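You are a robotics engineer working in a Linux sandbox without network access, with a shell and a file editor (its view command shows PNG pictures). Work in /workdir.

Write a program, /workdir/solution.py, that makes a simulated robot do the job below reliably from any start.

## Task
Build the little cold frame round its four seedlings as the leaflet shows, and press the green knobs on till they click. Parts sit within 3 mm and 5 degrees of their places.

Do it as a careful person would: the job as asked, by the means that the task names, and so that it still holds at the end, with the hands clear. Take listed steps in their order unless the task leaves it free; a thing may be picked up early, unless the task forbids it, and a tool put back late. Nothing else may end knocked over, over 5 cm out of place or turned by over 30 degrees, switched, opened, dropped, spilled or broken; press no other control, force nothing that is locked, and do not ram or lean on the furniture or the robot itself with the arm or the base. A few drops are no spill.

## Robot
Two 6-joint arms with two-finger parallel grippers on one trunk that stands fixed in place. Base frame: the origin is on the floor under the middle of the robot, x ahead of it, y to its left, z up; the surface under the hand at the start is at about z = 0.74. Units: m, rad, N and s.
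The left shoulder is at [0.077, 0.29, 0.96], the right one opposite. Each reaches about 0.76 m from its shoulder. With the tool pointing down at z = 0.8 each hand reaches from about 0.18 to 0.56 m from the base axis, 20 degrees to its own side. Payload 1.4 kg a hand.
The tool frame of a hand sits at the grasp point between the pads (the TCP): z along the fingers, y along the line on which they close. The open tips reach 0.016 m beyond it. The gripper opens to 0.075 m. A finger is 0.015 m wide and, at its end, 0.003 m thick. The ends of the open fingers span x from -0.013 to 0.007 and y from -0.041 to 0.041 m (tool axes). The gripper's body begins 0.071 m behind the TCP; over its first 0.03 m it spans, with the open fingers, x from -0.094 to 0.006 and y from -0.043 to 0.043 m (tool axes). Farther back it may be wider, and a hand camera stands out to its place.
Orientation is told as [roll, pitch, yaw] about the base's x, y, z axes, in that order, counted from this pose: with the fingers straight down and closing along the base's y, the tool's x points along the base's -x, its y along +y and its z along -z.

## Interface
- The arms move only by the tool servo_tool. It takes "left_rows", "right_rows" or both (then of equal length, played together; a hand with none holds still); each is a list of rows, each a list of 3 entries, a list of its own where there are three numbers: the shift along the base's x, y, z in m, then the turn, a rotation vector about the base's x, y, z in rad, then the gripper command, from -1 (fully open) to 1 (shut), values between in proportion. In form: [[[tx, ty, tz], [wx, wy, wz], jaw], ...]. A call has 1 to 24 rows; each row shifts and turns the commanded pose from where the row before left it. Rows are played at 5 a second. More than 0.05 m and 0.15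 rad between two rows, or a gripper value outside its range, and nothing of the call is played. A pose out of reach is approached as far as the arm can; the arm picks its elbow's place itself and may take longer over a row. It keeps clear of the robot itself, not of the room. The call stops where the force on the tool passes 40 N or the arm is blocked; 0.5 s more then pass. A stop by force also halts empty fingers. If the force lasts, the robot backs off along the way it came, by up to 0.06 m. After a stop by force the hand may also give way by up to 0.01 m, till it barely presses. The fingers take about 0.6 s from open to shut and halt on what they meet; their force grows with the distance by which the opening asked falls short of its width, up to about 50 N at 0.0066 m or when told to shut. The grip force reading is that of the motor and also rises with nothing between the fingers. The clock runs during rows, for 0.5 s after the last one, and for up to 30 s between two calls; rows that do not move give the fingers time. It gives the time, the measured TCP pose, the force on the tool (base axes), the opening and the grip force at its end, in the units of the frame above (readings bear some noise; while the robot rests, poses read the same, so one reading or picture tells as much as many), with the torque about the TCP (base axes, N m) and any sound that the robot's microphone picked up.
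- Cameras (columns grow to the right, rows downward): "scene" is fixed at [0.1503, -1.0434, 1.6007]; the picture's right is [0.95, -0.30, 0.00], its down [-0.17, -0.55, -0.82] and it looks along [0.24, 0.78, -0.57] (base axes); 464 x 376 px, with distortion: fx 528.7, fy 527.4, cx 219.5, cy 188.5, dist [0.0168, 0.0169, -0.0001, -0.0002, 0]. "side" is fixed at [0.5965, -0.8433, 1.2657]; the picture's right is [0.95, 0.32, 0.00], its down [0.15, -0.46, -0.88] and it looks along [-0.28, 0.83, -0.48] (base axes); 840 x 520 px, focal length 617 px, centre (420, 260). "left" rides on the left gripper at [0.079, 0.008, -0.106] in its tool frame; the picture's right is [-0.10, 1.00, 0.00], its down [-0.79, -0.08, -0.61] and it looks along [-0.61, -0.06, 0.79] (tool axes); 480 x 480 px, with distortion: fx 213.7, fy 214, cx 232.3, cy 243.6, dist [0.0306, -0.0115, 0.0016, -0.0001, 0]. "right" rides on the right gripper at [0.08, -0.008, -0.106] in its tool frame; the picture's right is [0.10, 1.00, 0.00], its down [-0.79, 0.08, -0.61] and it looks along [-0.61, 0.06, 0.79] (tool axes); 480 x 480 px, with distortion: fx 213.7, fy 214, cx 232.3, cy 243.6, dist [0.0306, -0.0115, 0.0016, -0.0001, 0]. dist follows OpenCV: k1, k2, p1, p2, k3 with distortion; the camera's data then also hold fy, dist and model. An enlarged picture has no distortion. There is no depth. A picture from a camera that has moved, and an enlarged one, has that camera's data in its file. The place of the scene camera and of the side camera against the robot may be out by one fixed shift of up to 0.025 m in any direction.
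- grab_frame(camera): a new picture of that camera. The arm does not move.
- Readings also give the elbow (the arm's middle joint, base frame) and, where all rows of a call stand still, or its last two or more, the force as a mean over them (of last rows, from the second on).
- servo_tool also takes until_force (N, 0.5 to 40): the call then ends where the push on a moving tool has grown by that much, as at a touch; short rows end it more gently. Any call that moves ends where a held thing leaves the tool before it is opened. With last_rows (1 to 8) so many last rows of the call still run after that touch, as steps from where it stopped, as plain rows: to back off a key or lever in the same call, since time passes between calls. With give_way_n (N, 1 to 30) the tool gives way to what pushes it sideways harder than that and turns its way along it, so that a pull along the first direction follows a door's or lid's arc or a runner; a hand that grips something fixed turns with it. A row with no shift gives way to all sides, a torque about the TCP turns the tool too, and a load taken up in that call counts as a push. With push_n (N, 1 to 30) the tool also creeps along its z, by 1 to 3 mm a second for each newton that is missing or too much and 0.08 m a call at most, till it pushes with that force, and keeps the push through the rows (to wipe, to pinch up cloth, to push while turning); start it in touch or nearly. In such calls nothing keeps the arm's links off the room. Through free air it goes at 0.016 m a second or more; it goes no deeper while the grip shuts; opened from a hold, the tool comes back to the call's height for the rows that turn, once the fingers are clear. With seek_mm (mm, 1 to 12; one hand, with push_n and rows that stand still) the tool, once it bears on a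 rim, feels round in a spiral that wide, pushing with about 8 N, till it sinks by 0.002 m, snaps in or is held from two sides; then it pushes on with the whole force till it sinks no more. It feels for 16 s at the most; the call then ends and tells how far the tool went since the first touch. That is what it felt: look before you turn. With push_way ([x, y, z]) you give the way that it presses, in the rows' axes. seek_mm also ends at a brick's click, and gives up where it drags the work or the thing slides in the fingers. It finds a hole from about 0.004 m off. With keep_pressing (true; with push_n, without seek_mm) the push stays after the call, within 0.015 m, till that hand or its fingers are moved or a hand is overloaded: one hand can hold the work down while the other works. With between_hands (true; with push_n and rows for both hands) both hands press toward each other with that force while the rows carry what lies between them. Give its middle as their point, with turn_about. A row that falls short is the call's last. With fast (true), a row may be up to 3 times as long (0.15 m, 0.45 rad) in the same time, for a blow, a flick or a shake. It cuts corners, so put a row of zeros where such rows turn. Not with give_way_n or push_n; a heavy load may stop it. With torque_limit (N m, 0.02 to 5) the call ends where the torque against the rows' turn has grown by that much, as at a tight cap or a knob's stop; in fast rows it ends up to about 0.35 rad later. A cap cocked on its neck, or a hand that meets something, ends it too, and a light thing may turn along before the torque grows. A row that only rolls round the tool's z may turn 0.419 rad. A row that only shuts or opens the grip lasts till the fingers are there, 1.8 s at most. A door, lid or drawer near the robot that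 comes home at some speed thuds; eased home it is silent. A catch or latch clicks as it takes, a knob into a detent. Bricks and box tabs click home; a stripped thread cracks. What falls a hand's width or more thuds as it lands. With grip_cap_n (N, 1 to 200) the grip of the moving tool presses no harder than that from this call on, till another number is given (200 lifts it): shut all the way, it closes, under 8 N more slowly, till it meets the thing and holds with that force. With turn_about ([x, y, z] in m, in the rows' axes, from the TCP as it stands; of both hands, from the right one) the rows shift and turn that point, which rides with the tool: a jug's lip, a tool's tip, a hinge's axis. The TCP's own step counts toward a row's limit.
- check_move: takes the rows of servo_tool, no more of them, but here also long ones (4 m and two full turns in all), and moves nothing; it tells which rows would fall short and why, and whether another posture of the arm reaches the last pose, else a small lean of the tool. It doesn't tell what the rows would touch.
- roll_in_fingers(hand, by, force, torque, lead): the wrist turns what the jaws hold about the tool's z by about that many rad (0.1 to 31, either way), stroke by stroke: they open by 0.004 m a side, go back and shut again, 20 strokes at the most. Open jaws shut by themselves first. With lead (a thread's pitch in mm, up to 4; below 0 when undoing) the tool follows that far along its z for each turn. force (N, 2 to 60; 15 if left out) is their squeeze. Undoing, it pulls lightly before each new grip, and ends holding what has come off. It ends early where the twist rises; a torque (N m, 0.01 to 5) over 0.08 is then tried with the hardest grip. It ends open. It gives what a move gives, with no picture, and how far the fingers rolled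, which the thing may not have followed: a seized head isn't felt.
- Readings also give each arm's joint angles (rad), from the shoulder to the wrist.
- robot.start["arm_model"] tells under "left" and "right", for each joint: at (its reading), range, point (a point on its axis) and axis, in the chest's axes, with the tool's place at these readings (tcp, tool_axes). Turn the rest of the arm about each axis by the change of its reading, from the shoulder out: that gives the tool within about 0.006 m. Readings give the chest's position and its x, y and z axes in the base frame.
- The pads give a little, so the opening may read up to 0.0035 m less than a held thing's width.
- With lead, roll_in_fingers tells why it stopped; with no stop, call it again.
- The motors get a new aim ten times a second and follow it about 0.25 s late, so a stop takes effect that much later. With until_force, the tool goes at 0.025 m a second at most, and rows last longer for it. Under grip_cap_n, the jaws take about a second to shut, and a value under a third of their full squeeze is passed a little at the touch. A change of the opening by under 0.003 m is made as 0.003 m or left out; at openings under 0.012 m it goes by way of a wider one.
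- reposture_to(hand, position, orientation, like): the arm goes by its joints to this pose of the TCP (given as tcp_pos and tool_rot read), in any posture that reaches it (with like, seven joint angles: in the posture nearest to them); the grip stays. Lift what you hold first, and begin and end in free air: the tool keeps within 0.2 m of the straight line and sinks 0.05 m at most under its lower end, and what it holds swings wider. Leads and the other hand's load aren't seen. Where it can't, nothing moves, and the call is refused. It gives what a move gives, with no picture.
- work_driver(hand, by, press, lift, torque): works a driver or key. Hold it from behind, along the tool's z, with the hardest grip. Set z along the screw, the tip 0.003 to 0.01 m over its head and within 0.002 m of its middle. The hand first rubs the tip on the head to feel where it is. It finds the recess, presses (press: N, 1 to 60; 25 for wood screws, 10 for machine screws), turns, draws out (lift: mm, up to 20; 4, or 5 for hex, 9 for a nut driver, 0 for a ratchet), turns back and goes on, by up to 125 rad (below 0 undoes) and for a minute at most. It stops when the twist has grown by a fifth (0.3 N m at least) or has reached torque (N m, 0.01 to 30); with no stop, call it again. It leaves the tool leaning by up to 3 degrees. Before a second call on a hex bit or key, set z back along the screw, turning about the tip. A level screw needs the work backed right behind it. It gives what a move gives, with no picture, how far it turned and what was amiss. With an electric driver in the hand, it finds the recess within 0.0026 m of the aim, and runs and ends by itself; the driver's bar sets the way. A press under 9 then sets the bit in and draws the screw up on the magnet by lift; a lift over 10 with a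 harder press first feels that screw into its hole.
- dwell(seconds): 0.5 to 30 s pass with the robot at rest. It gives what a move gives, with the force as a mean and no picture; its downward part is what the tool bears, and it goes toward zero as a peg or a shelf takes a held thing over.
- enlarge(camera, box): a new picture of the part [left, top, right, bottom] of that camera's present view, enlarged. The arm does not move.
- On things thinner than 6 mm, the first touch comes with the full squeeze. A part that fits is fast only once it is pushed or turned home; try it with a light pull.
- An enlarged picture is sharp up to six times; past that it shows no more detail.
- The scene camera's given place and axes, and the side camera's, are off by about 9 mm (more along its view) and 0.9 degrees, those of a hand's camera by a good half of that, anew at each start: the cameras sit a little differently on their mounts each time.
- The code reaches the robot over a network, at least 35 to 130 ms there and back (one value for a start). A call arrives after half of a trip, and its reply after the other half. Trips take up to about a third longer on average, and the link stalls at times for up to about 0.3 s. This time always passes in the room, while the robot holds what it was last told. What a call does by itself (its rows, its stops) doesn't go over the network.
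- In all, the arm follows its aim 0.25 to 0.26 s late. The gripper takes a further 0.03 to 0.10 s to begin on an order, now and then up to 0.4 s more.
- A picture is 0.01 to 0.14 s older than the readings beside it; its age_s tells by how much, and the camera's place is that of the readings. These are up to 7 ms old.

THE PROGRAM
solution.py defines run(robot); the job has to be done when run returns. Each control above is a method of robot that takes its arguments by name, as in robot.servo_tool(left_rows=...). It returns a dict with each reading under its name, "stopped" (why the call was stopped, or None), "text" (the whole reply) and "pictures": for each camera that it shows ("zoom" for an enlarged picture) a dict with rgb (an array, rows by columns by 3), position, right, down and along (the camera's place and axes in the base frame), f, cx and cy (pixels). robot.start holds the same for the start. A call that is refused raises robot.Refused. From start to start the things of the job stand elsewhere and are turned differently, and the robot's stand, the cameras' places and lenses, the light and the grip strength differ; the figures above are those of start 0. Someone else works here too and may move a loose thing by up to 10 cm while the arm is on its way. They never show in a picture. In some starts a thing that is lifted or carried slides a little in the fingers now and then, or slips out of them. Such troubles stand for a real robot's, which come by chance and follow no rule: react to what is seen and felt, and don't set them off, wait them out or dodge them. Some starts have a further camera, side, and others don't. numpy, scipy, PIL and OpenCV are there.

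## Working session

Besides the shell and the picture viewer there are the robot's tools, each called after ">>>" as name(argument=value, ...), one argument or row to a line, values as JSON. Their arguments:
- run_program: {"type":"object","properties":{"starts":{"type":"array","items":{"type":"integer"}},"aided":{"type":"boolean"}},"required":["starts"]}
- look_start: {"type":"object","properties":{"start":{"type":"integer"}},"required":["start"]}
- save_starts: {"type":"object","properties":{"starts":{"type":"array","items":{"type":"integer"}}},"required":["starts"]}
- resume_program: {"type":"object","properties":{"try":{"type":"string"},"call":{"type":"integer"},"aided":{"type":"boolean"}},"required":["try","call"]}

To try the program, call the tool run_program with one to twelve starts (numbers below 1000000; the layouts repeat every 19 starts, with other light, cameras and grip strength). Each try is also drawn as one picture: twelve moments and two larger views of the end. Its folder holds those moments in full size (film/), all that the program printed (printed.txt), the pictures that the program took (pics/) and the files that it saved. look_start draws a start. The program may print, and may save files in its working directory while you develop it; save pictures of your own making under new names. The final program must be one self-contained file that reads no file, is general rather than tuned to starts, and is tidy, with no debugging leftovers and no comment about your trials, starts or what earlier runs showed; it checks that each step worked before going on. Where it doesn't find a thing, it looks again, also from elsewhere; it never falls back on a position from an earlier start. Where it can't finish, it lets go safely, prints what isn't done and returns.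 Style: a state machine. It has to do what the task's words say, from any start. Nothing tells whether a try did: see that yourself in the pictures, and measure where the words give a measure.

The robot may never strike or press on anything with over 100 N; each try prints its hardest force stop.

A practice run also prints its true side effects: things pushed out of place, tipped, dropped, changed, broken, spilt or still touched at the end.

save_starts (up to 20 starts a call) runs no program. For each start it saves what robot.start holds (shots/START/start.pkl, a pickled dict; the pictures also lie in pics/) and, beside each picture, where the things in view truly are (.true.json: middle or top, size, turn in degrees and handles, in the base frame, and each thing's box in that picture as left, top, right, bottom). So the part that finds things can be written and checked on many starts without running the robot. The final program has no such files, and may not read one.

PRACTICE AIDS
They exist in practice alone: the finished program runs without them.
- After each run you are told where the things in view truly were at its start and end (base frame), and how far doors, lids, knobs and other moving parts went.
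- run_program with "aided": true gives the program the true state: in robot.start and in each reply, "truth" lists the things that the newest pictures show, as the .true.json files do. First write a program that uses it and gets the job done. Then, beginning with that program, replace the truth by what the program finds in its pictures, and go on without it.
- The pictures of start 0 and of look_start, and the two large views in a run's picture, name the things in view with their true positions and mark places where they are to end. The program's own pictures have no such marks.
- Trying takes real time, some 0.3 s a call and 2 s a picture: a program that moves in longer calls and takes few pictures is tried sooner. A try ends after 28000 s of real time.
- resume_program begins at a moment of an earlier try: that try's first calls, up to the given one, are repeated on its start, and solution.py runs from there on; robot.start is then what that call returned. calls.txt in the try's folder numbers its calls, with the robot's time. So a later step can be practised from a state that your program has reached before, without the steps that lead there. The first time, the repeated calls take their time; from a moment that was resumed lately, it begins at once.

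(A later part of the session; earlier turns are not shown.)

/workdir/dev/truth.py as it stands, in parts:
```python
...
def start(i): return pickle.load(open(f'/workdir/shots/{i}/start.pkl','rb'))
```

View /workdir/view/b.png

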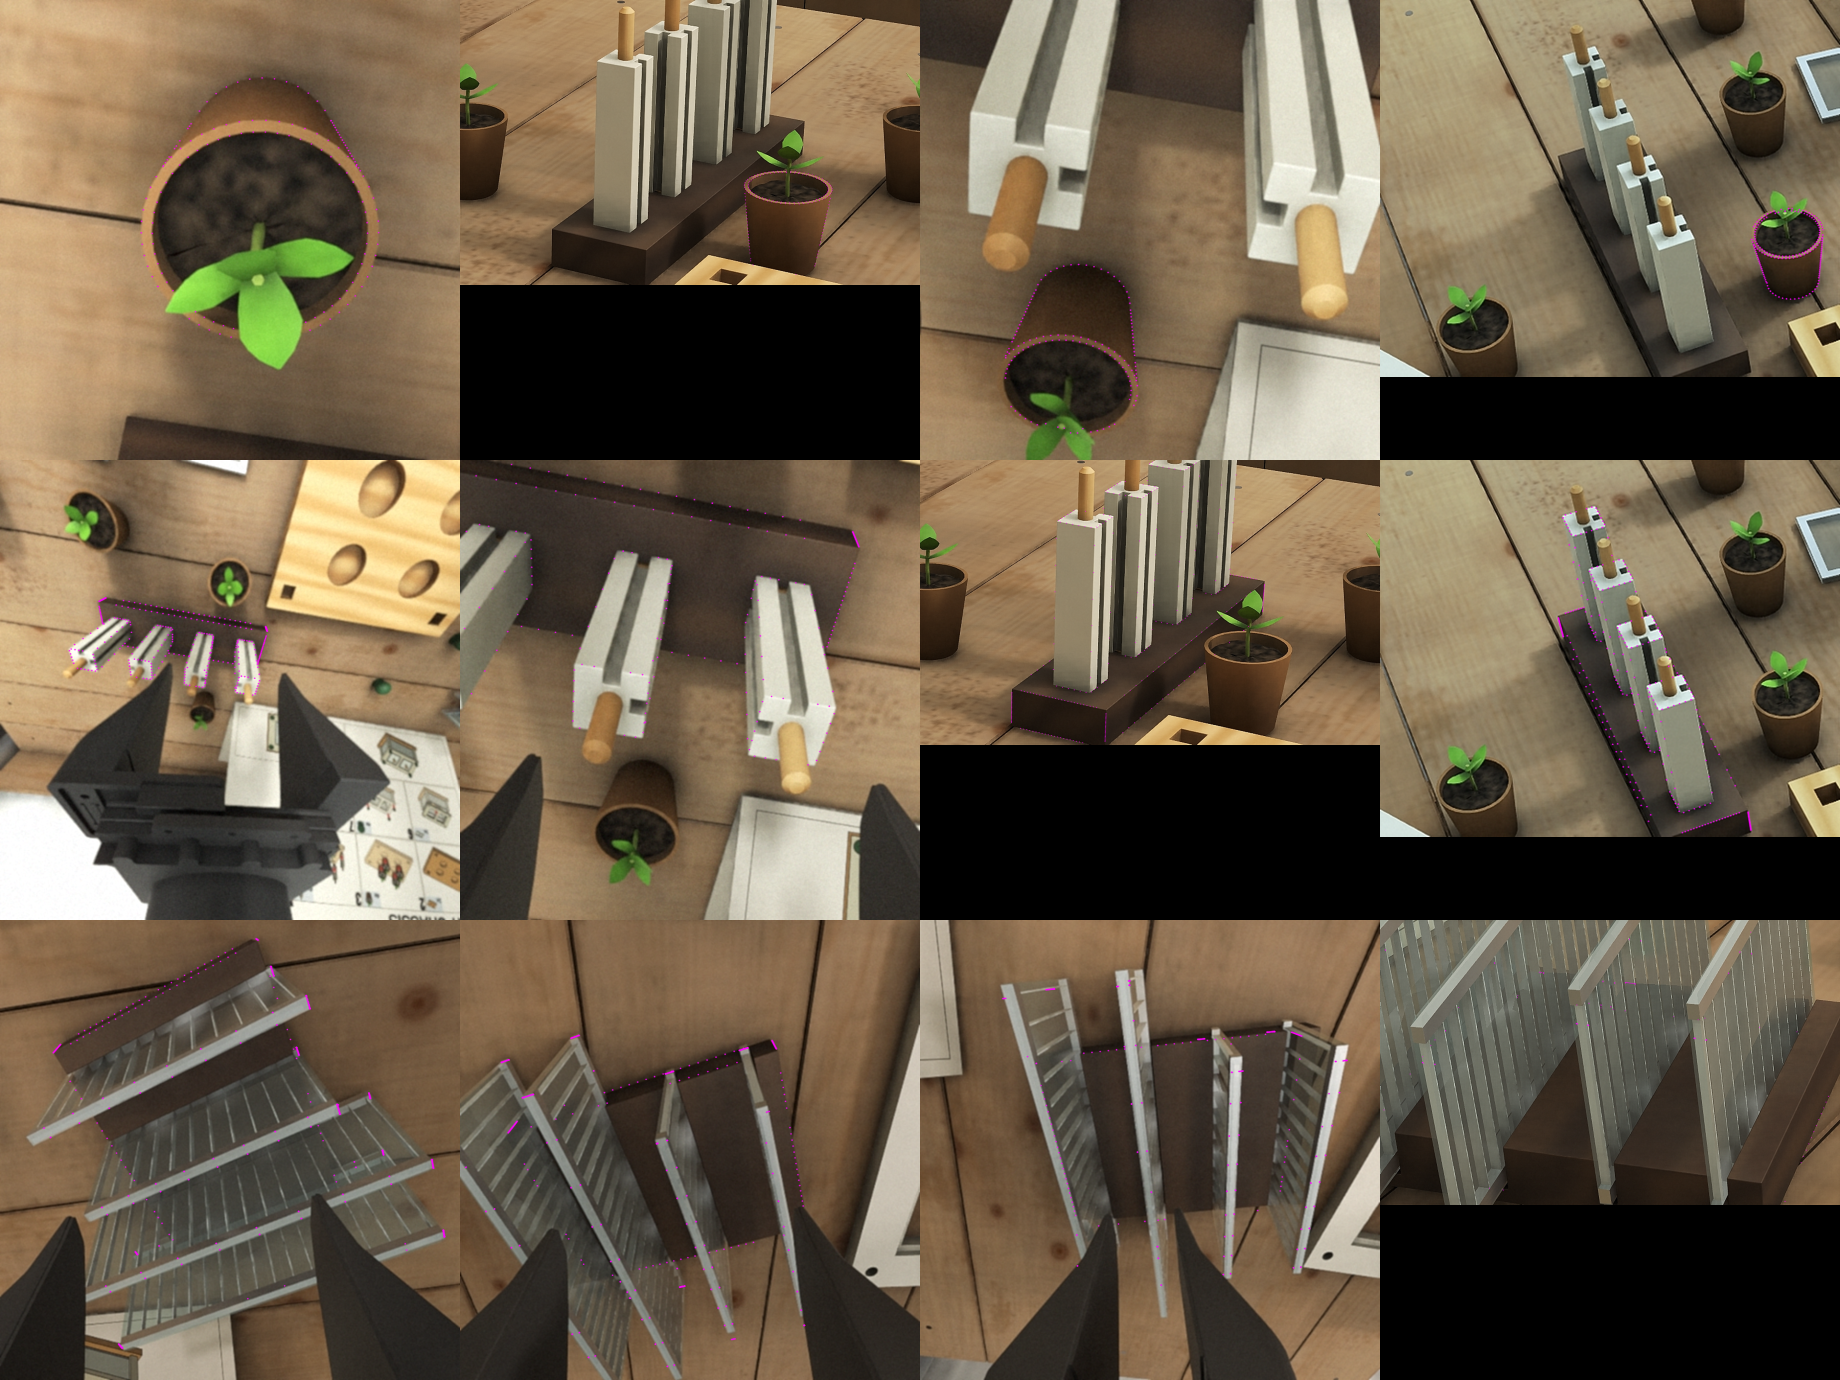

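```bash
cd /workdir; ls; ls dev runs shots | head -120; wc -l dev/*.py
```

```text
dev
pics
runs
shots
solution.py
start0
view
dev:
__pycache__
cal.pkl
kin.py
m_base.py
m_cal.py
m_err.py
m_err2.py
m_fing.py
m_fr.py
m_post.py
m_rest.py
mont.py
pfit.py
probe.py
probe2.py
trk0.py
truth.py

runs:
002_start5
003_start5
005_start2
006_start6
006_start7
007_start2

shots:
0
1
10
1013
11
12
13
14
15
16
17
18
19
2
20
21
22
3
32
34
4
5
51
53
6
7
70
8
9
   45 dev/kin.py
   10 dev/m_base.py
   21 dev/m_cal.py
   28 dev/m_err.py
   31 dev/m_err2.py
   21 dev/m_fing.py
   31 dev/m_fr.py
   26 dev/m_post.py
   34 dev/m_rest.py
   14 dev/mont.py
   56 dev/pfit.py
   52 dev/probe.py
   57 dev/probe2.py
   76 dev/trk0.py
   10 dev/truth.py
  512 total
```

```bash
cd /workdir; cat dev/kin.py dev/probe.py dev/probe2.py dev/truth.py
```

```text
import numpy as np
from scipy.spatial.transform import Rotation as Rot
DOWN=np.diag([-1.0,1.0,-1.0])
def rv(v): return Rot.from_rotvec(np.asarray(v,float)).as_matrix()
def rlog(R): return Rot.from_matrix(R).as_rotvec()
def rx(a): c,s=np.cos(a),np.sin(a); return np.array([[1,0,0],[0,c,-s],[0,s,c]])
def ry(a): c,s=np.cos(a),np.sin(a); return np.array([[c,0,s],[0,1,0],[-s,0,c]])
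def rz(a): c,s=np.cos(a),np.sin(a); return np.array([[c,-s,0],[s,c,0],[0,0,1]])
def pose(R,p):
    T=np.eye(4); T[:3,:3]=R; T[:3,3]=p; return T
def inv(T): return pose(T[:3,:3].T,-T[:3,:3].T@T[:3,3])
def rpy(r): return rz(r[2])@ry(r[1])@rx(r[0])@DOWN
def tool(p,yaw=0,tilt=0,side=0): return pose(rz(yaw)@ry(-tilt)@rx(side)@DOWN,p)
def cam_pose(pic): return pose(np.column_stack([pic['right'],pic['down'],pic['along']]),pic['position'])
L1,L2,L3,BEND=0.264,0.2522,0.0739,0.2402
TIP=np.array([0.044,0,0.1664])
LO=np.array([-2.583,-1.536,0.035,-1.536,0.035,-2.059]); HI=np.array([3.019,2.059,3.054,1.536,3.107,2.059])
def fk(hand,q):
    s=1 if hand=='right' else -1
    A=rz(s*q[0]); b=np.array([0.06,-0.3*s,0.96])
    a1,a2,a3=q[1],q[1]+q[2]-BEND,q[1]+q[2]+q[3]
    u=lambda a: np.array([np.sin(a),0,np.cos(a)])
    W=np.array([0.02,0,0])+L1*u(a1)+L2*u(a2)+L3*u(a3)
    R=ry(a3)@rx(s*(q[4]-np.pi/2))@rz(s*q[5])
    return pose(A@R,b+A@(W+R@TIP))
def ik(hand,T):
    s=1 if hand=='right' else -1
    R=T[:3,:3]; W=T[:3,3]-R@TIP-np.array([0.06,-0.3*s,0.96])
    a=np.arctan2(W[1],W[0]); M=rz(-a)@R
    d=-np.arcsin(np.clip(M[1,2],-1,1)); a3=np.arctan2(M[0,2],M[2,2])%(2*np.pi)
    N=rx(-d)@ry(-a3)@M; q6=np.arctan2(N[1,0],N[0,0])
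    r=np.hypot(W[0],W[1])-0.02-L3*np.sin(a3); z=W[2]-L3*np.cos(a3)
    D=np.hypot(r,z); c=(D*D-L1*L1-L2*L2)/(2*L1*L2)
    e=np.arccos(np.clip(c,-1,1)); a1=np.arctan2(r,z)-np.arctan2(L2*np.sin(e),L1+L2*np.cos(e))
    q=np.array([s*a,a1,e+BEND,a3-a1-e-BEND,s*d+np.pi/2,s*q6])
    return q,L1+L2-D
if __name__=='__main__':
    from truth import start
    for i in (0,1,2,4,5,17):
        d=start(i)
        for h in ('left','right'):
            m=d['arm_model'][h]; q=np.array(m['at'])[[0,1,3,4,5,6]]
            T=fk(h,q); Tm=pose(np.array(m['tool_axes']).T,np.array(m['tcp'])+[0,0,0.96])
            print(h,np.round(T[:3,3]-Tm[:3,3],4),np.round(rlog(T[:3,:3]@Tm[:3,:3].T),4),np.round(ik(h,Tm)[0]-q,4), np.round(rlog(rpy(d[h+'_tool_rot'])@Tm[:3,:3].T),4))
            C=inv(Tm)@cam_pose(d['pictures'][h]); print('   ',np.round(C[:3,3],4),np.round(C[:3,:3].T.ravel(),4))
import sys,pickle,time; sys.path.insert(0,'/workdir/dev')
from kin import *
import cv2
np.set_printoptions(precision=4,suppress=True,linewidth=160)
def project(pic,X):
    C=inv(cam_pose(pic)); P=np.atleast_2d(X)@C[:3,:3].T+C[:3,3]
    x=P[:,0]/P[:,2]; y=P[:,1]/P[:,2]
    if 'dist' in pic:
        k1,k2,p1,p2,k3=pic['dist']; r2=x*x+y*y; g=1+k1*r2+k2*r2*r2
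        x,y=x*g+2*p1*x*y+p2*(r2+2*x*x),y*g+p1*(r2+2*y*y)+2*p2*x*y
    return np.column_stack([pic['f']*x+pic['cx'],pic.get('fy',pic['f'])*y+pic['cy']])
class P:
    def __init__(s,robot):
        s.r=robot; s.last=robot.start; s.log=[]; s.jaw={'left':-1,'right':-1}; s.n=0
        s.cam={h:inv(s.T(h))@cam_pose(robot.start['pictures'][h]) for h in s.jaw}
        s.truth=robot.start.get('truth')
    def T(s,h): return pose(rpy(s.last[h+'_tool_rot']),s.last[h+'_tcp_pos'])
    def q(s,h): return np.array(s.last[h+'_joint angles'])[[0,1,3,4,5,6]]
    def servo(s,h,rows,**kw):
        s.last=s.r.servo_tool(**{h+'_rows':[[list(map(float,a)),list(map(float,b)),float(c)] for a,b,c in rows]},**kw)
        if s.last.get('truth'): s.truth=s.last['truth']
        if s.last['stopped']: print('STOPPED',s.last['stopped'])
        return s.last
    def go(s,h,G,step=0.04,turn=0.12,fix=1,**kw):
        for k in range(fix+1):
            T=s.T(h); d=G[:3,3]-T[:3,3]; w=rlog(G[:3,:3]@T[:3,:3].T)
            if k and np.linalg.norm(d)<0.001 and np.linalg.norm(w)<0.01: break
            n=max(1,int(np.ceil(max(np.linalg.norm(d)/step,np.linalg.norm(w)/turn))))
            rows=[(d/n,w/n,s.jaw[h])]*n
            for i in range(0,n,24): s.servo(h,rows[i:i+24],**kw)
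            if s.last['stopped']: break
        T=s.T(h); return np.r_[T[:3,3]-G[:3,3],rlog(T[:3,:3]@G[:3,:3].T)]
    def grip(s,h,w,**kw):
        s.jaw[h]=float(np.clip(1-2*w/0.075,-1,1)); return s.servo(h,[([0,0,0],[0,0,0],s.jaw[h])],**kw)
    def keep(s,tag,cam,pic,r):
        s.n+=1
        if r.get('truth'): s.truth=r['truth']
        s.log.append(dict(tag=tag,cam=cam,pic=pic,read={k:v for k,v in s.last.items() if k not in('pictures','arm_model')},truth=r.get('truth')))
        pickle.dump(s.log,open('log.pkl','wb')); return pic
    def grab(s,cam,tag=''):
        r=s.r.grab_frame(camera=cam); return s.keep(tag,cam,r['pictures'][cam],r)
    def box(s,cam,box,tag=''):
        r=s.r.enlarge(camera=cam,box=[int(b) for b in box]); return s.keep(tag,cam,r['pictures']['zoom'],r)
    def zoom(s,cam,X,half,tag=''):
        pic=dict(s.r.start['pictures'][cam])
        if cam in s.cam:
            C=s.T(cam)@s.cam[cam]; pic.update(position=C[:3,3],right=C[:3,0],down=C[:3,1],along=C[:3,2])
        H,W=pic['rgb'].shape[:2]
        u=project(pic,X)[0]; hw=half*W/H
        u=np.clip(u,[hw,half],[W-hw,H-half])
        return s.box(cam,[u[0]-hw,u[1]-half,u[0]+hw,u[1]+half],tag)
    def things(s,name): return [t for t in s.truth if t['name']==name]
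from probe import *
from trk0 import *
from scipy.optimize import least_squares
BX,BD,_=join([rect(0,0,0,.23,.17,.004)]+[rect(a*.095,b*.065,0,.0146,.0146,.002,True) for a in(-1,1) for b in(-1,1)]+[circ(a*.042,b*.03,0,.0194,30,True) for a in(-1,1) for b in(-1,1)])
SH=pose(np.eye(3),[0,0,.96])
class Q(P):
    def __init__(s,robot):
        super().__init__(robot); s.x={h:np.zeros(15) for h in s.jaw}
        s.home={'left':tool([0.25,0.45,1.0],yaw=0.6),'right':tool([0.25,-0.45,1.0],yaw=-0.6)}
        b=s.things('frame base')[0]; s.B=pose(rz(np.radians(b['yaw'])),np.array(b['centre'])+[0,0,0.011])
    def true(s,h,q=None,x=None):
        x=s.x[h] if x is None else x; q=s.q(h) if q is None else q
        return SH@pose(rv([x[12],x[13],0]),[0,0,x[14]])@inv(SH)@fk(h,q+x[:6])
    def tcam(s,h,q=None,x=None):
        x=s.x[h] if x is None else x
        return s.true(h,q,x)@s.cam[h]@delta(x[6:12])
    def read(s,h,G):
        x=s.x[h]; q,m=ik(h,inv(SH@pose(rv([x[12],x[13],0]),[0,0,x[14]])@inv(SH))@G); q=q-x[:6]
        if m<0 or (q<LO).any() or (q>HI).any(): print('UNREACHABLE',h,q,m)
        return fk(h,q)
    def tgo(s,h,G,**kw): return s.go(h,s.read(h,G),**kw)
    def jgo(s,h,G):
        q=ik(h,s.read(h,G))[0]; q0=s.q(h); N=int(max(abs(q-q0).max()/0.1,1))+1; rows=[]; T=s.T(h)
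        for k in range(1,N+1):
            X=fk(h,q0+(q-q0)*k/N); d=X[:3,3]-T[:3,3]; w=rlog(X[:3,:3]@T[:3,:3].T); k=int(max(np.linalg.norm(d)/.048,np.linalg.norm(w)/.145))+1
            rows+=[(d/k,w/k,s.jaw[h])]*k; T=X
        for i in range(0,len(rows),24): s.servo(h,rows[i:i+24])
    def keep(s,tag,cam,pic,r):
        pic['est']={h:(s.true(h),s.tcam(h)) for h in s.jaw}
        return super().keep(tag,cam,pic,r)
    def tzoom(s,h,X,half,tag=''):
        pic=dict(s.r.start['pictures'][h]); C=s.tcam(h); pic.update(position=C[:3,3],right=C[:3,0],down=C[:3,1],along=C[:3,2])
        u=np.clip(project(pic,X)[0],half,480-half); return s.box(h,[*(u-half),*(u+half)],tag)
    def calibrate(s,h,N=7):
        rng=np.random.default_rng(1); B=s.B; corners=tf(B,np.array([[x,y,0] for x in(-.115,.115) for y in(-.085,.085)])); cand=[]
        while len(cand)<60:
            G=tool(B[:3,3]+rng.uniform([-.15,-.2,.17],[.15,.2,.25]),yaw=rng.uniform(-2.2,2.2),tilt=rng.uniform(-.3,.6),side=rng.uniform(-.4,.4))
            q,m=ik(h,G); C=G@s.cam[h]
            if m<0.005 or (q<LO+.08).any() or (q>HI-.08).any() or C[2,3]<0.95: continue
            pic=dict(s.r.start['pictures'][h]); pic.update(position=C[:3,3],right=C[:3,0],down=C[:3,1],along=C[:3,2]); u=project(pic,corners)
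            if u.min()<15 or u[:,0].max()>465 or u[:,1].max()>290 or u[:,1].mean()>225: continue
            cand.append((q,G,u))
        ch=[cand[0]]
        while len(ch)<N: ch.append(max(cand,key=lambda c:min(np.linalg.norm((c[0]-d[0])*[2,2,2,2,2,.7]) for d in ch)))
        obs=[]
        for q,G,u in sorted(ch,key=lambda c:c[0][5]):
            s.jgo(h,G); c=(u.min(0)+u.max(0))/2; half=min((u.max(0)-u.min(0)).max()/2+25,240); c=np.clip(c,half,480-half)
            v=View(s.box(h,[*(c-half),*(c+half)],'cal')); M=coarse(v,inv(s.tcam(h))@B,BX[::3],BD[::3],shift=int(v.f*0.11)); M,r,ok,n,_=refine(v,M,BX,BD,(10,6,4,2,2))
            if (ok&(abs(r)<.5)).mean()>.6: obs.append((s.q(h),M))
        def f(x,raw=False):
            r=[]
            for q,M in obs:
                E=inv(B)@s.tcam(h,q,x)@M; r.append(np.r_[E[:3,3]*1000,np.degrees(rlog(E[:3,:3]))])
            if raw: return np.array(r)
            return np.r_[(np.array(r)/[.8,.8,.8,.15,.15,.25]).ravel(),x/np.r_[[.03]*6,[.005]*3,[.006]*3,.01,.01,.003]]
        s.x[h]=least_squares(f,np.zeros(15)).x; print(h,len(obs),'rms',np.sqrt((f(s.x[h],True)**2).mean(0)),s.x[h])
        s.jgo(h,s.home[h])
import json,glob,pickle,numpy as np
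def things(i):
    th={}
    for f in sorted(glob.glob(f'/workdir/shots/{i}/pics/*.true.json')):
        for t in json.load(open(f))['things']:
            th[(t['name'],tuple(t['centre']))]=t
    out={}
    for k,t in th.items(): out.setdefault(k[0],[]).append(t)
    return out
def start(i): return pickle.load(open(f'/workdir/shots/{i}/start.pkl','rb'))
```

```bash
cd /workdir; cat dev/trk0.py dev/pfit.py dev/mont.py; cat solution.py
```

```text
from kin import *
import cv2
class View:
    def __init__(s,pic,T=None):
        s.rgb=pic['rgb'].astype(np.float32); s.f=pic['f']; s.fy=pic.get('fy',pic['f']); s.c=np.array([pic['cx'],pic['cy']]); s.dist=pic.get('dist')
        T0=cam_pose(pic); U,_,V=np.linalg.svd(T0[:3,:3]); T0[:3,:3]=U@V
        s.T=T0 if T is None else T; s.H,s.W=s.rgb.shape[:2]
    def px(s,P):
        z=np.maximum(P[...,2],1e-3); x=P[...,0]/z; y=P[...,1]/z
        if s.dist is not None:
            k1,k2,p1,p2,k3=s.dist; r2=np.minimum(x*x+y*y,3); g=1+k1*r2+k2*r2*r2
            x,y=x*g+2*p1*x*y+p2*(r2+2*x*x),y*g+p1*(r2+2*y*y)+2*p2*x*y
        return np.stack([s.f*x+s.c[0],s.fy*y+s.c[1]],-1)
    def sample(s,uv,img=None):
        img=s.rgb if img is None else img
        sh=uv.shape[:-1]; m=uv.reshape(sh[0],-1,2).astype(np.float32)
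        return cv2.remap(img,m[...,0],m[...,1],cv2.INTER_LINEAR,borderMode=cv2.BORDER_REPLICATE).reshape(*sh,-1)
def tf(T,X): return X@T[:3,:3].T+T[:3,3]
def loop(pts,step):
    pts=np.array(pts,float); X=[];D=[]
    for a,b in zip(pts,np.roll(pts,-1,0)):
        L=np.linalg.norm(b-a); n=max(1,int(L/step)); t=(np.arange(n)+.5)/n
        t=.5+(t-.5)*max(0,1-0.001/L)
        X.append(a+t[:,None]*(b-a)); D.append(np.tile((b-a)/L,(n,1)))
    return np.vstack(X),np.vstack(D)
def rect(cx,cy,z,w,h,step,flip=False):
    p=[[cx-w/2,cy-h/2,z],[cx+w/2,cy-h/2,z],[cx+w/2,cy+h/2,z],[cx-w/2,cy+h/2,z]]
    return loop(p[::-1] if flip else p,step)
def circ(cx,cy,z,r,n,flip=False):
    a=np.arange(n)*2*np.pi/n
    return np.c_[cx+r*np.cos(a),cy+r*np.sin(a),a*0+z],np.c_[-np.sin(a),np.cos(a),a*0]*(-1 if flip else 1)
def join(parts): return np.vstack([p[0] for p in parts]),np.vstack([p[1] for p in parts]),np.concatenate([[k]*len(p[0]) for k,p in enumerate(parts)])
def geom(v,M,X,D):
    P=tf(M,X); u=v.px(P); t=v.px(P+1e-4*D@M[:3,:3].T)-u; t/=np.linalg.norm(t,axis=1,keepdims=True)+1e-12
    return P,u,t,np.c_[t[:,1],-t[:,0]]
def edges(v,u,t,n,R,pol=1):
    o=np.arange(-R-1,R+1.01,0.5); taps=np.array([-2,-1,0,1,2.])
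    g=v.sample(u[:,None,None]+o[None,:,None,None]*n[:,None,None]+taps[None,None,:,None]*t[:,None,None]).mean(2)
    d=(g[:,2:]-g[:,:-2]); m=np.linalg.norm(d,axis=2)/np.sqrt(3); o=o[1:-1]
    if pol: m=m*(d.sum(2)>0)
    m=cv2.GaussianBlur(m,(5,1),1.0)
    pk=(m[:,1:-1]>m[:,:-2])&(m[:,1:-1]>=m[:,2:])
    sub=0.25*(m[:,:-2]-m[:,2:])/np.minimum(m[:,:-2]-2*m[:,1:-1]+m[:,2:],-1e-6)
    return o[1:-1]+sub*pk,m[:,1:-1]*pk
def delta(x): return pose(rv(x[3:]),x[:3])
def refine(v,M,X,D,radii=(8,4,2,2),pol=1,mask=None):
    for R in radii:
        P,u,t,n=geom(v,M,X,D); off,st=edges(v,u,t,n,R,pol)
        k=(st*np.exp(-.5*(off/R)**2)).argmax(1); i=np.arange(len(k)); off=off[i,k]; st=st[i,k]
        ok=(st>4)&(u>3).all(1)&(u[:,0]<v.W-4)&(u[:,1]<v.H-4)
        if mask is not None: ok&=mask(P)
        tgt=u+off[:,None]*n
        for it in range(4):
            u=v.px(tf(M,X)); r=((tgt-u)*n).sum(1)
            J=np.stack([((v.px(tf(M@delta(1e-5*e),X))-u)*n).sum(1)/1e-5 for e in np.eye(6)],1)
            w=ok/(1+(r/(R/(3+2*it)))**2)**2
            M=M@delta(np.linalg.solve(J.T@(J*w[:,None])+np.diag([1e3]*3+[1e2]*3),J.T@(w*r)))
    return M,r,ok,n,P
def coarse(v,M,X,D,shift=40,rolls=np.arange(-.1,.11,.025)):
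    g=cv2.GaussianBlur(v.rgb.mean(2),(0,0),2); G=np.dstack([cv2.Sobel(g,-1,1,0)/8,cv2.Sobel(g,-1,0,1)/8]); best=(-1,M)
    c=M[:3,3]/np.linalg.norm(M[:3,3]); e1=np.cross([0,1,0],c); e2=np.cross(c,e1); e1/=np.linalg.norm(e1); e2/=np.linalg.norm(e2)
    s=np.arange(-shift,shift+1,3)/v.f*c[2]**2
    Rs=np.array([rv(a*e1+b*e2) for a in s for b in s])
    for ro in rolls:
        M1=pose(rv(c*ro),[0,0,0])@M; P,u,t,n=geom(v,M1,X,D)
        uu=v.px(np.einsum('hij,nj->hni',Rs,P)); sc=np.clip((v.sample(uu,G)*n).sum(2),0,8).mean(1); k=sc.argmax()
        if sc[k]>best[0]: best=(sc[k],pose(Rs[k],[0,0,0])@M1)
    return best[1]
def draw(v,items,scale=2):
    im=cv2.resize(v.rgb.astype(np.uint8),None,fx=scale,fy=scale,interpolation=cv2.INTER_CUBIC)
    for M,X in items:
        for p in v.px(tf(M,X)): cv2.circle(im,tuple(np.clip((p+.5)*scale*8-4,-1e5,1e5).astype(int)),8,(255,0,255),-1,cv2.LINE_AA,3)
    return im
def rectify(v,M,x0,x1,y0,y1,res,z=0):
    xs=np.arange(x0,x1,res); ys=np.arange(y1,y0,-res); g=np.stack(np.meshgrid(xs,ys),-1); g=np.dstack([g,g[...,0]*0+z])
    return v.sample(v.px(tf(M,g))).astype(np.uint8)
from trk0 import *; from mont import *
from scipy.optimize import least_squares
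from scipy.spatial import ConvexHull
np.set_printoptions(precision=2,suppress=True,linewidth=170)
def seg(a,b,n=12):
    a=np.array(a,float);b=np.array(b,float); t=np.linspace(.1,.9,n)[:,None]; return a+t*(b-a),np.tile((b-a)/np.linalg.norm(b-a),(n,1))
def poly(P,n=8,closed=True): 
    P=list(P); return [seg(a,b,n) for a,b in zip(P,P[1:]+(P[:1] if closed else []))]
def boxp(c,h): return np.array([[c[0]+a*h[0],c[1]+b*h[1],c[2]+d*h[2]] for a in(-1,1) for b in(-1,1) for d in(-1,1)])
def boxe(c,h,n=10):
    P=boxp(c,h); return [seg(P[i],P[j],n) for i in range(8) for j in range(i) if bin(i^j).count('1')==1]
def lathe(prof,C,n=10):
    out=[]
    for (z0,r0),(z1,r1) in zip(prof,prof[1:]):
        t=np.linspace(.1,.9,n); z=z0+t*(z1-z0); r=r0+t*(r1-r0); k=-(r1-r0)/(z1-z0)
        c=(r+k*(z-C[2]))/np.hypot(C[0],C[1]); a0=np.arctan2(C[1],C[0])
        for s in(-1,1):
            a=a0+s*np.arccos(np.clip(c,-.999,.999)); X=np.c_[r*np.cos(a),r*np.sin(a),z]; N=np.c_[np.cos(a),np.sin(a),a*0+k]; D=np.cross(N,X-C); out.append((X,D/np.linalg.norm(D,axis=1)[:,None]))
    return out
def lathep(prof): return np.array([[r*np.cos(a),r*np.sin(a),z] for z,r in prof for a in np.arange(24)*np.pi/12])
def hidden(X,C,solids):
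    h=np.zeros(len(X),bool)
    for P in solids:
        E=ConvexHull(P).equations; a=X@E[:,:3].T+E[:,3]+2e-4; b=(C-X)@E[:,:3].T
        with np.errstate(all='ignore'): t=-a/b
        h|=np.where(b<0,t,0).max(1).clip(0)<np.where(b>0,t,1).min(1).clip(None,1)
    return h
def pfit(model,p0,items,sig,radii=(10,6,4,3,2,2),psig=3.,free=(0,1,2,3,4,5),mask=None,crs=0):
    names=list(p0); p=np.array([p0[k] for k in names],float); Ms=[M for v,M in items]; M0=list(Ms)
    mk=lambda p,M,i: model(type('P',(),dict(zip(names,p/1000))),inv(M)[:3,3],i)
    if crs:
        for i,(v,_) in enumerate(items):
            parts,solids=mk(p,Ms[i],i); X,D,g=join(parts); ok=~hidden(X,inv(Ms[i])[:3,3],solids); X=X[ok];D=D[ok]
            gi=cv2.GaussianBlur(v.rgb,(0,0),1.5); Gx=cv2.Sobel(gi,-1,1,0)/8; Gy=cv2.Sobel(gi,-1,0,1)/8
            P,u,t,n=geom(v,Ms[i],X,D); s=np.arange(-crs,crs+1,2); S=np.array([(a,b) for a in s for b in s])
            uu=u[None]+S[:,None]; sc=np.clip(np.linalg.norm(v.sample(uu,Gx)*n[:,:1]+v.sample(uu,Gy)*n[:,1:],axis=2),0,12).mean(1); b=S[sc.argmax()]
            Ms[i]=pose(np.eye(3),[b[0]*P[:,2].mean()/v.f,b[1]*P[:,2].mean()/v.f,0])@Ms[i]
    for R in radii:
        obs=[]
        for i,((v,_),M) in enumerate(zip(items,Ms)):
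            parts,solids=mk(p,M,i); X,D,g=join(parts); P,u,t,n=geom(v,M,X,D); off,st=edges(v,u,t,n,R,0)
            k=(np.sqrt(st)*np.exp(-.5*(off/R*1.3)**2)).argmax(1); j=np.arange(len(k)); off=off[j,k]; st=st[j,k]
            ok=(st>3)&(u>3).all(1)&(u[:,0]<v.W-4)&(u[:,1]<v.H-4)&~hidden(X,inv(M)[:3,3],solids)
            if mask: ok&=mask(i,X,u)
            obs.append((ok,u+off[:,None]*n,n))
        def f(x):
            r=[]
            for i,((v,_),M,(ok,tg,n)) in enumerate(zip(items,Ms,obs)):
                Mi=M@delta(x[len(p)+6*i:][:6]/1000); X=join(mk(x[:len(p)],M,i)[0])[0]; e=((tg-v.px(tf(Mi,X)))*n).sum(1)[ok]; s=R/4
                r.append(np.sign(e)*np.sqrt(np.log1p((e/s)**2))*s/.5); E=inv(M0[i])@Mi; r.append(np.r_[E[:3,3],rlog(E[:3,:3])]/sig)
            return np.concatenate(r+[(x[:len(p)]-[p0[k] for k in names])/psig])
        x=least_squares(f,np.r_[p,np.zeros(6*len(Ms))],max_nfev=8,diff_step=None).x; p=x[:len(p)]; Ms=[M@delta(x[len(p)+6*i:][:6]/1000) for i,M in enumerate(Ms)]
    print({k:round(float(a),2) for k,a in zip(names,p)})
    return [draw(v,[(M,join(mk(p,M,i)[0])[0][o[0]])],2) for i,((v,_),M,o) in enumerate(zip(items,Ms,obs))],Ms
def hv(e):
    return View(e['pic'],e['pic']['est'][e['cam']][1] if e['cam'] in('left','right') and 'est' in e['pic'] else None)
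import sys,pickle,cv2,numpy as np,glob
def mont(ims,cols=3,size=620,out='/workdir/view/a.png',labels=None):
    cells=[]
    for k,im in enumerate(ims):
        s=size/max(im.shape[:2]); r=cv2.resize(im,None,fx=s,fy=s,interpolation=cv2.INTER_CUBIC if s>1 else cv2.INTER_AREA)
        c=np.zeros((size,size,3),np.uint8); c[:r.shape[0],:r.shape[1]]=r[:size,:size]
        if labels: cv2.putText(c,str(labels[k]),(4,16),0,0.55,(255,0,255),2)
        cells.append(c)
    while len(cells)%cols: cells.append(cells[0]*0)
    cv2.imwrite(out,np.vstack([np.hstack(cells[i:i+cols]) for i in range(0,len(cells),cols)])[:,:,::-1])
def load(run): return pickle.load(open(glob.glob(f'/workdir/runs/{run}*')[0]+'/log.pkl','rb'))
if __name__=='__main__':
    L=load(sys.argv[1]); idx=eval(sys.argv[2]) if len(sys.argv)>2 else range(len(L))
    mont([L[i]['pic']['rgb'] for i in idx],int(sys.argv[3]) if len(sys.argv)>3 else 3,int(sys.argv[4]) if len(sys.argv)>4 else 620,sys.argv[5] if len(sys.argv)>5 else '/workdir/view/a.png',labels=[f"{i} {L[i]['tag']}" for i in idx])
import sys; sys.path.insert(0,'/workdir/dev')
from probe2 import *
def run(robot):
    p=Q(robot)
    for h in p.home: p.jgo(h,p.home[h])
    for h in p.home: p.calibrate(h)
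    # fingers against the base
    for h in p.home:
        p.jgo(h,tool([0.30,0.02,0.93])); p.tgo(h,tool([0.29,0.02,0.83]))
        for w in (0.075,0.04,0.02,0):
            p.grip(h,w); p.box(h,[140,170,340,370],f'fing {h} {w}'); print(p.last[h+'_width'])
        p.grab(h,'shut'); p.grip(h,.075); p.grab(h,'open'); p.tgo(h,tool([0.29,0.02,0.95])); p.jgo(h,p.home[h])
    h='right'
    t=p.things('corner post')[1]; c=np.array(t['centre']); G=tool([c[0],c[1],0.842],yaw=np.radians(t['yaw']-90),tilt=0.15); U=G.copy(); U[2,3]+=.07
    p.grip(h,.04); p.jgo(h,U); p.tzoom(h,c+[0,0,.01],80,'post above'); p.tgo(h,G); p.tzoom(h,c,100,'post at'); r=p.grip(h,0); print('post',r['right_width'],r['right_grasp_force'])
    U[2,3]+=.03; p.tgo(h,U,step=.015); p.tzoom(h,c+[0,0,.09],100,'post held')
    X=np.array([0.36,0.0,0.99]); L='left'
    p.jgo(h,tool(X,tilt=0.15))
    for yaw in(0,-0.8,1.57):
        p.jgo(h,tool(X,tilt=0.15,yaw=yaw)); p.zoom('side',X-[0,0,.02],55,'post side'); p.zoom('scene',X-[0,0,.02],45,'post scene')
        p.zoom('side',X+[0,0,.07],110,'gripper side')
    p.jgo(h,U); p.tgo(h,tool([c[0],c[1],0.87],yaw=np.radians(t['yaw']-90),tilt=0.15)); p.tzoom(h,[c[0],c[1],.77],45,'rack socket')
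    p.tgo(h,U); p.jgo(h,tool([0.4,-0.2,1.0]))
    p.zoom('side',[0.495,-0.2,0.8],70,'rack')
    h=L
    t=p.things('long pane')[0]; c=np.array(t['centre']); G=tool([c[0],c[1],0.828],yaw=np.radians(t['yaw']+180)); U=G.copy(); U[2,3]+=.05
    p.grip(h,.025); p.jgo(h,tool([.4,.3,.98],yaw=1.5)); p.jgo(h,U); p.tzoom(h,c,140,'pane above'); p.tgo(h,G); p.tzoom(h,c,140,'pane at'); r=p.grip(h,0); print('pane',r['left_width'],r['left_grasp_force'])
    U[2,3]+=.07; p.tgo(h,U,step=.015); p.tzoom(h,c+[0,0,.09],140,'pane held'); p.zoom('side',[.48,.32,.78],60,'rack')
    X=np.array([0.36,0.2,0.99])
    for yaw in(1.0,0.3,-0.5):
        p.jgo(h,tool(X,yaw=yaw)); p.zoom('side',X-[0,0,.03],90,'pane side');p.zoom('scene',X-[0,0,.03],70,'pane scene')
    p.zoom('side',[0.45,.18,.75],20,'knob'); p.grab('side'); p.grab('scene')
```

View /workdir/start0/pics/000_side.png

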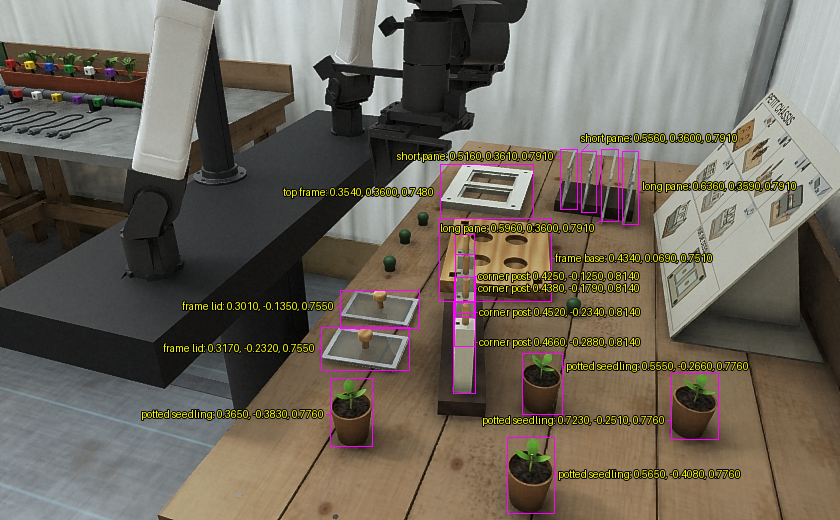

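```bash
cd /workdir/dev; python -c "
from truth import *
from mont import *
ims=[];lab=[]
for i in range(19):
    d=start(i); ims.append(d['pictures']['side']['rgb']); lab.append(i)
def m(ims,out):
    while len(ims)%3: ims.append(ims[0]*0)
    cv2.imwrite(out,np.vstack([np.hstack([cv2.resize(x,(660,409)) for x in ims[i:i+3]]) for i in range(0,len(ims),3)])[:,:,::-1])
m(ims[:9],'/workdir/view/a.png'); m(ims[9:19],'/workdir/view/b.png')
"
```

```text
(no output)
```

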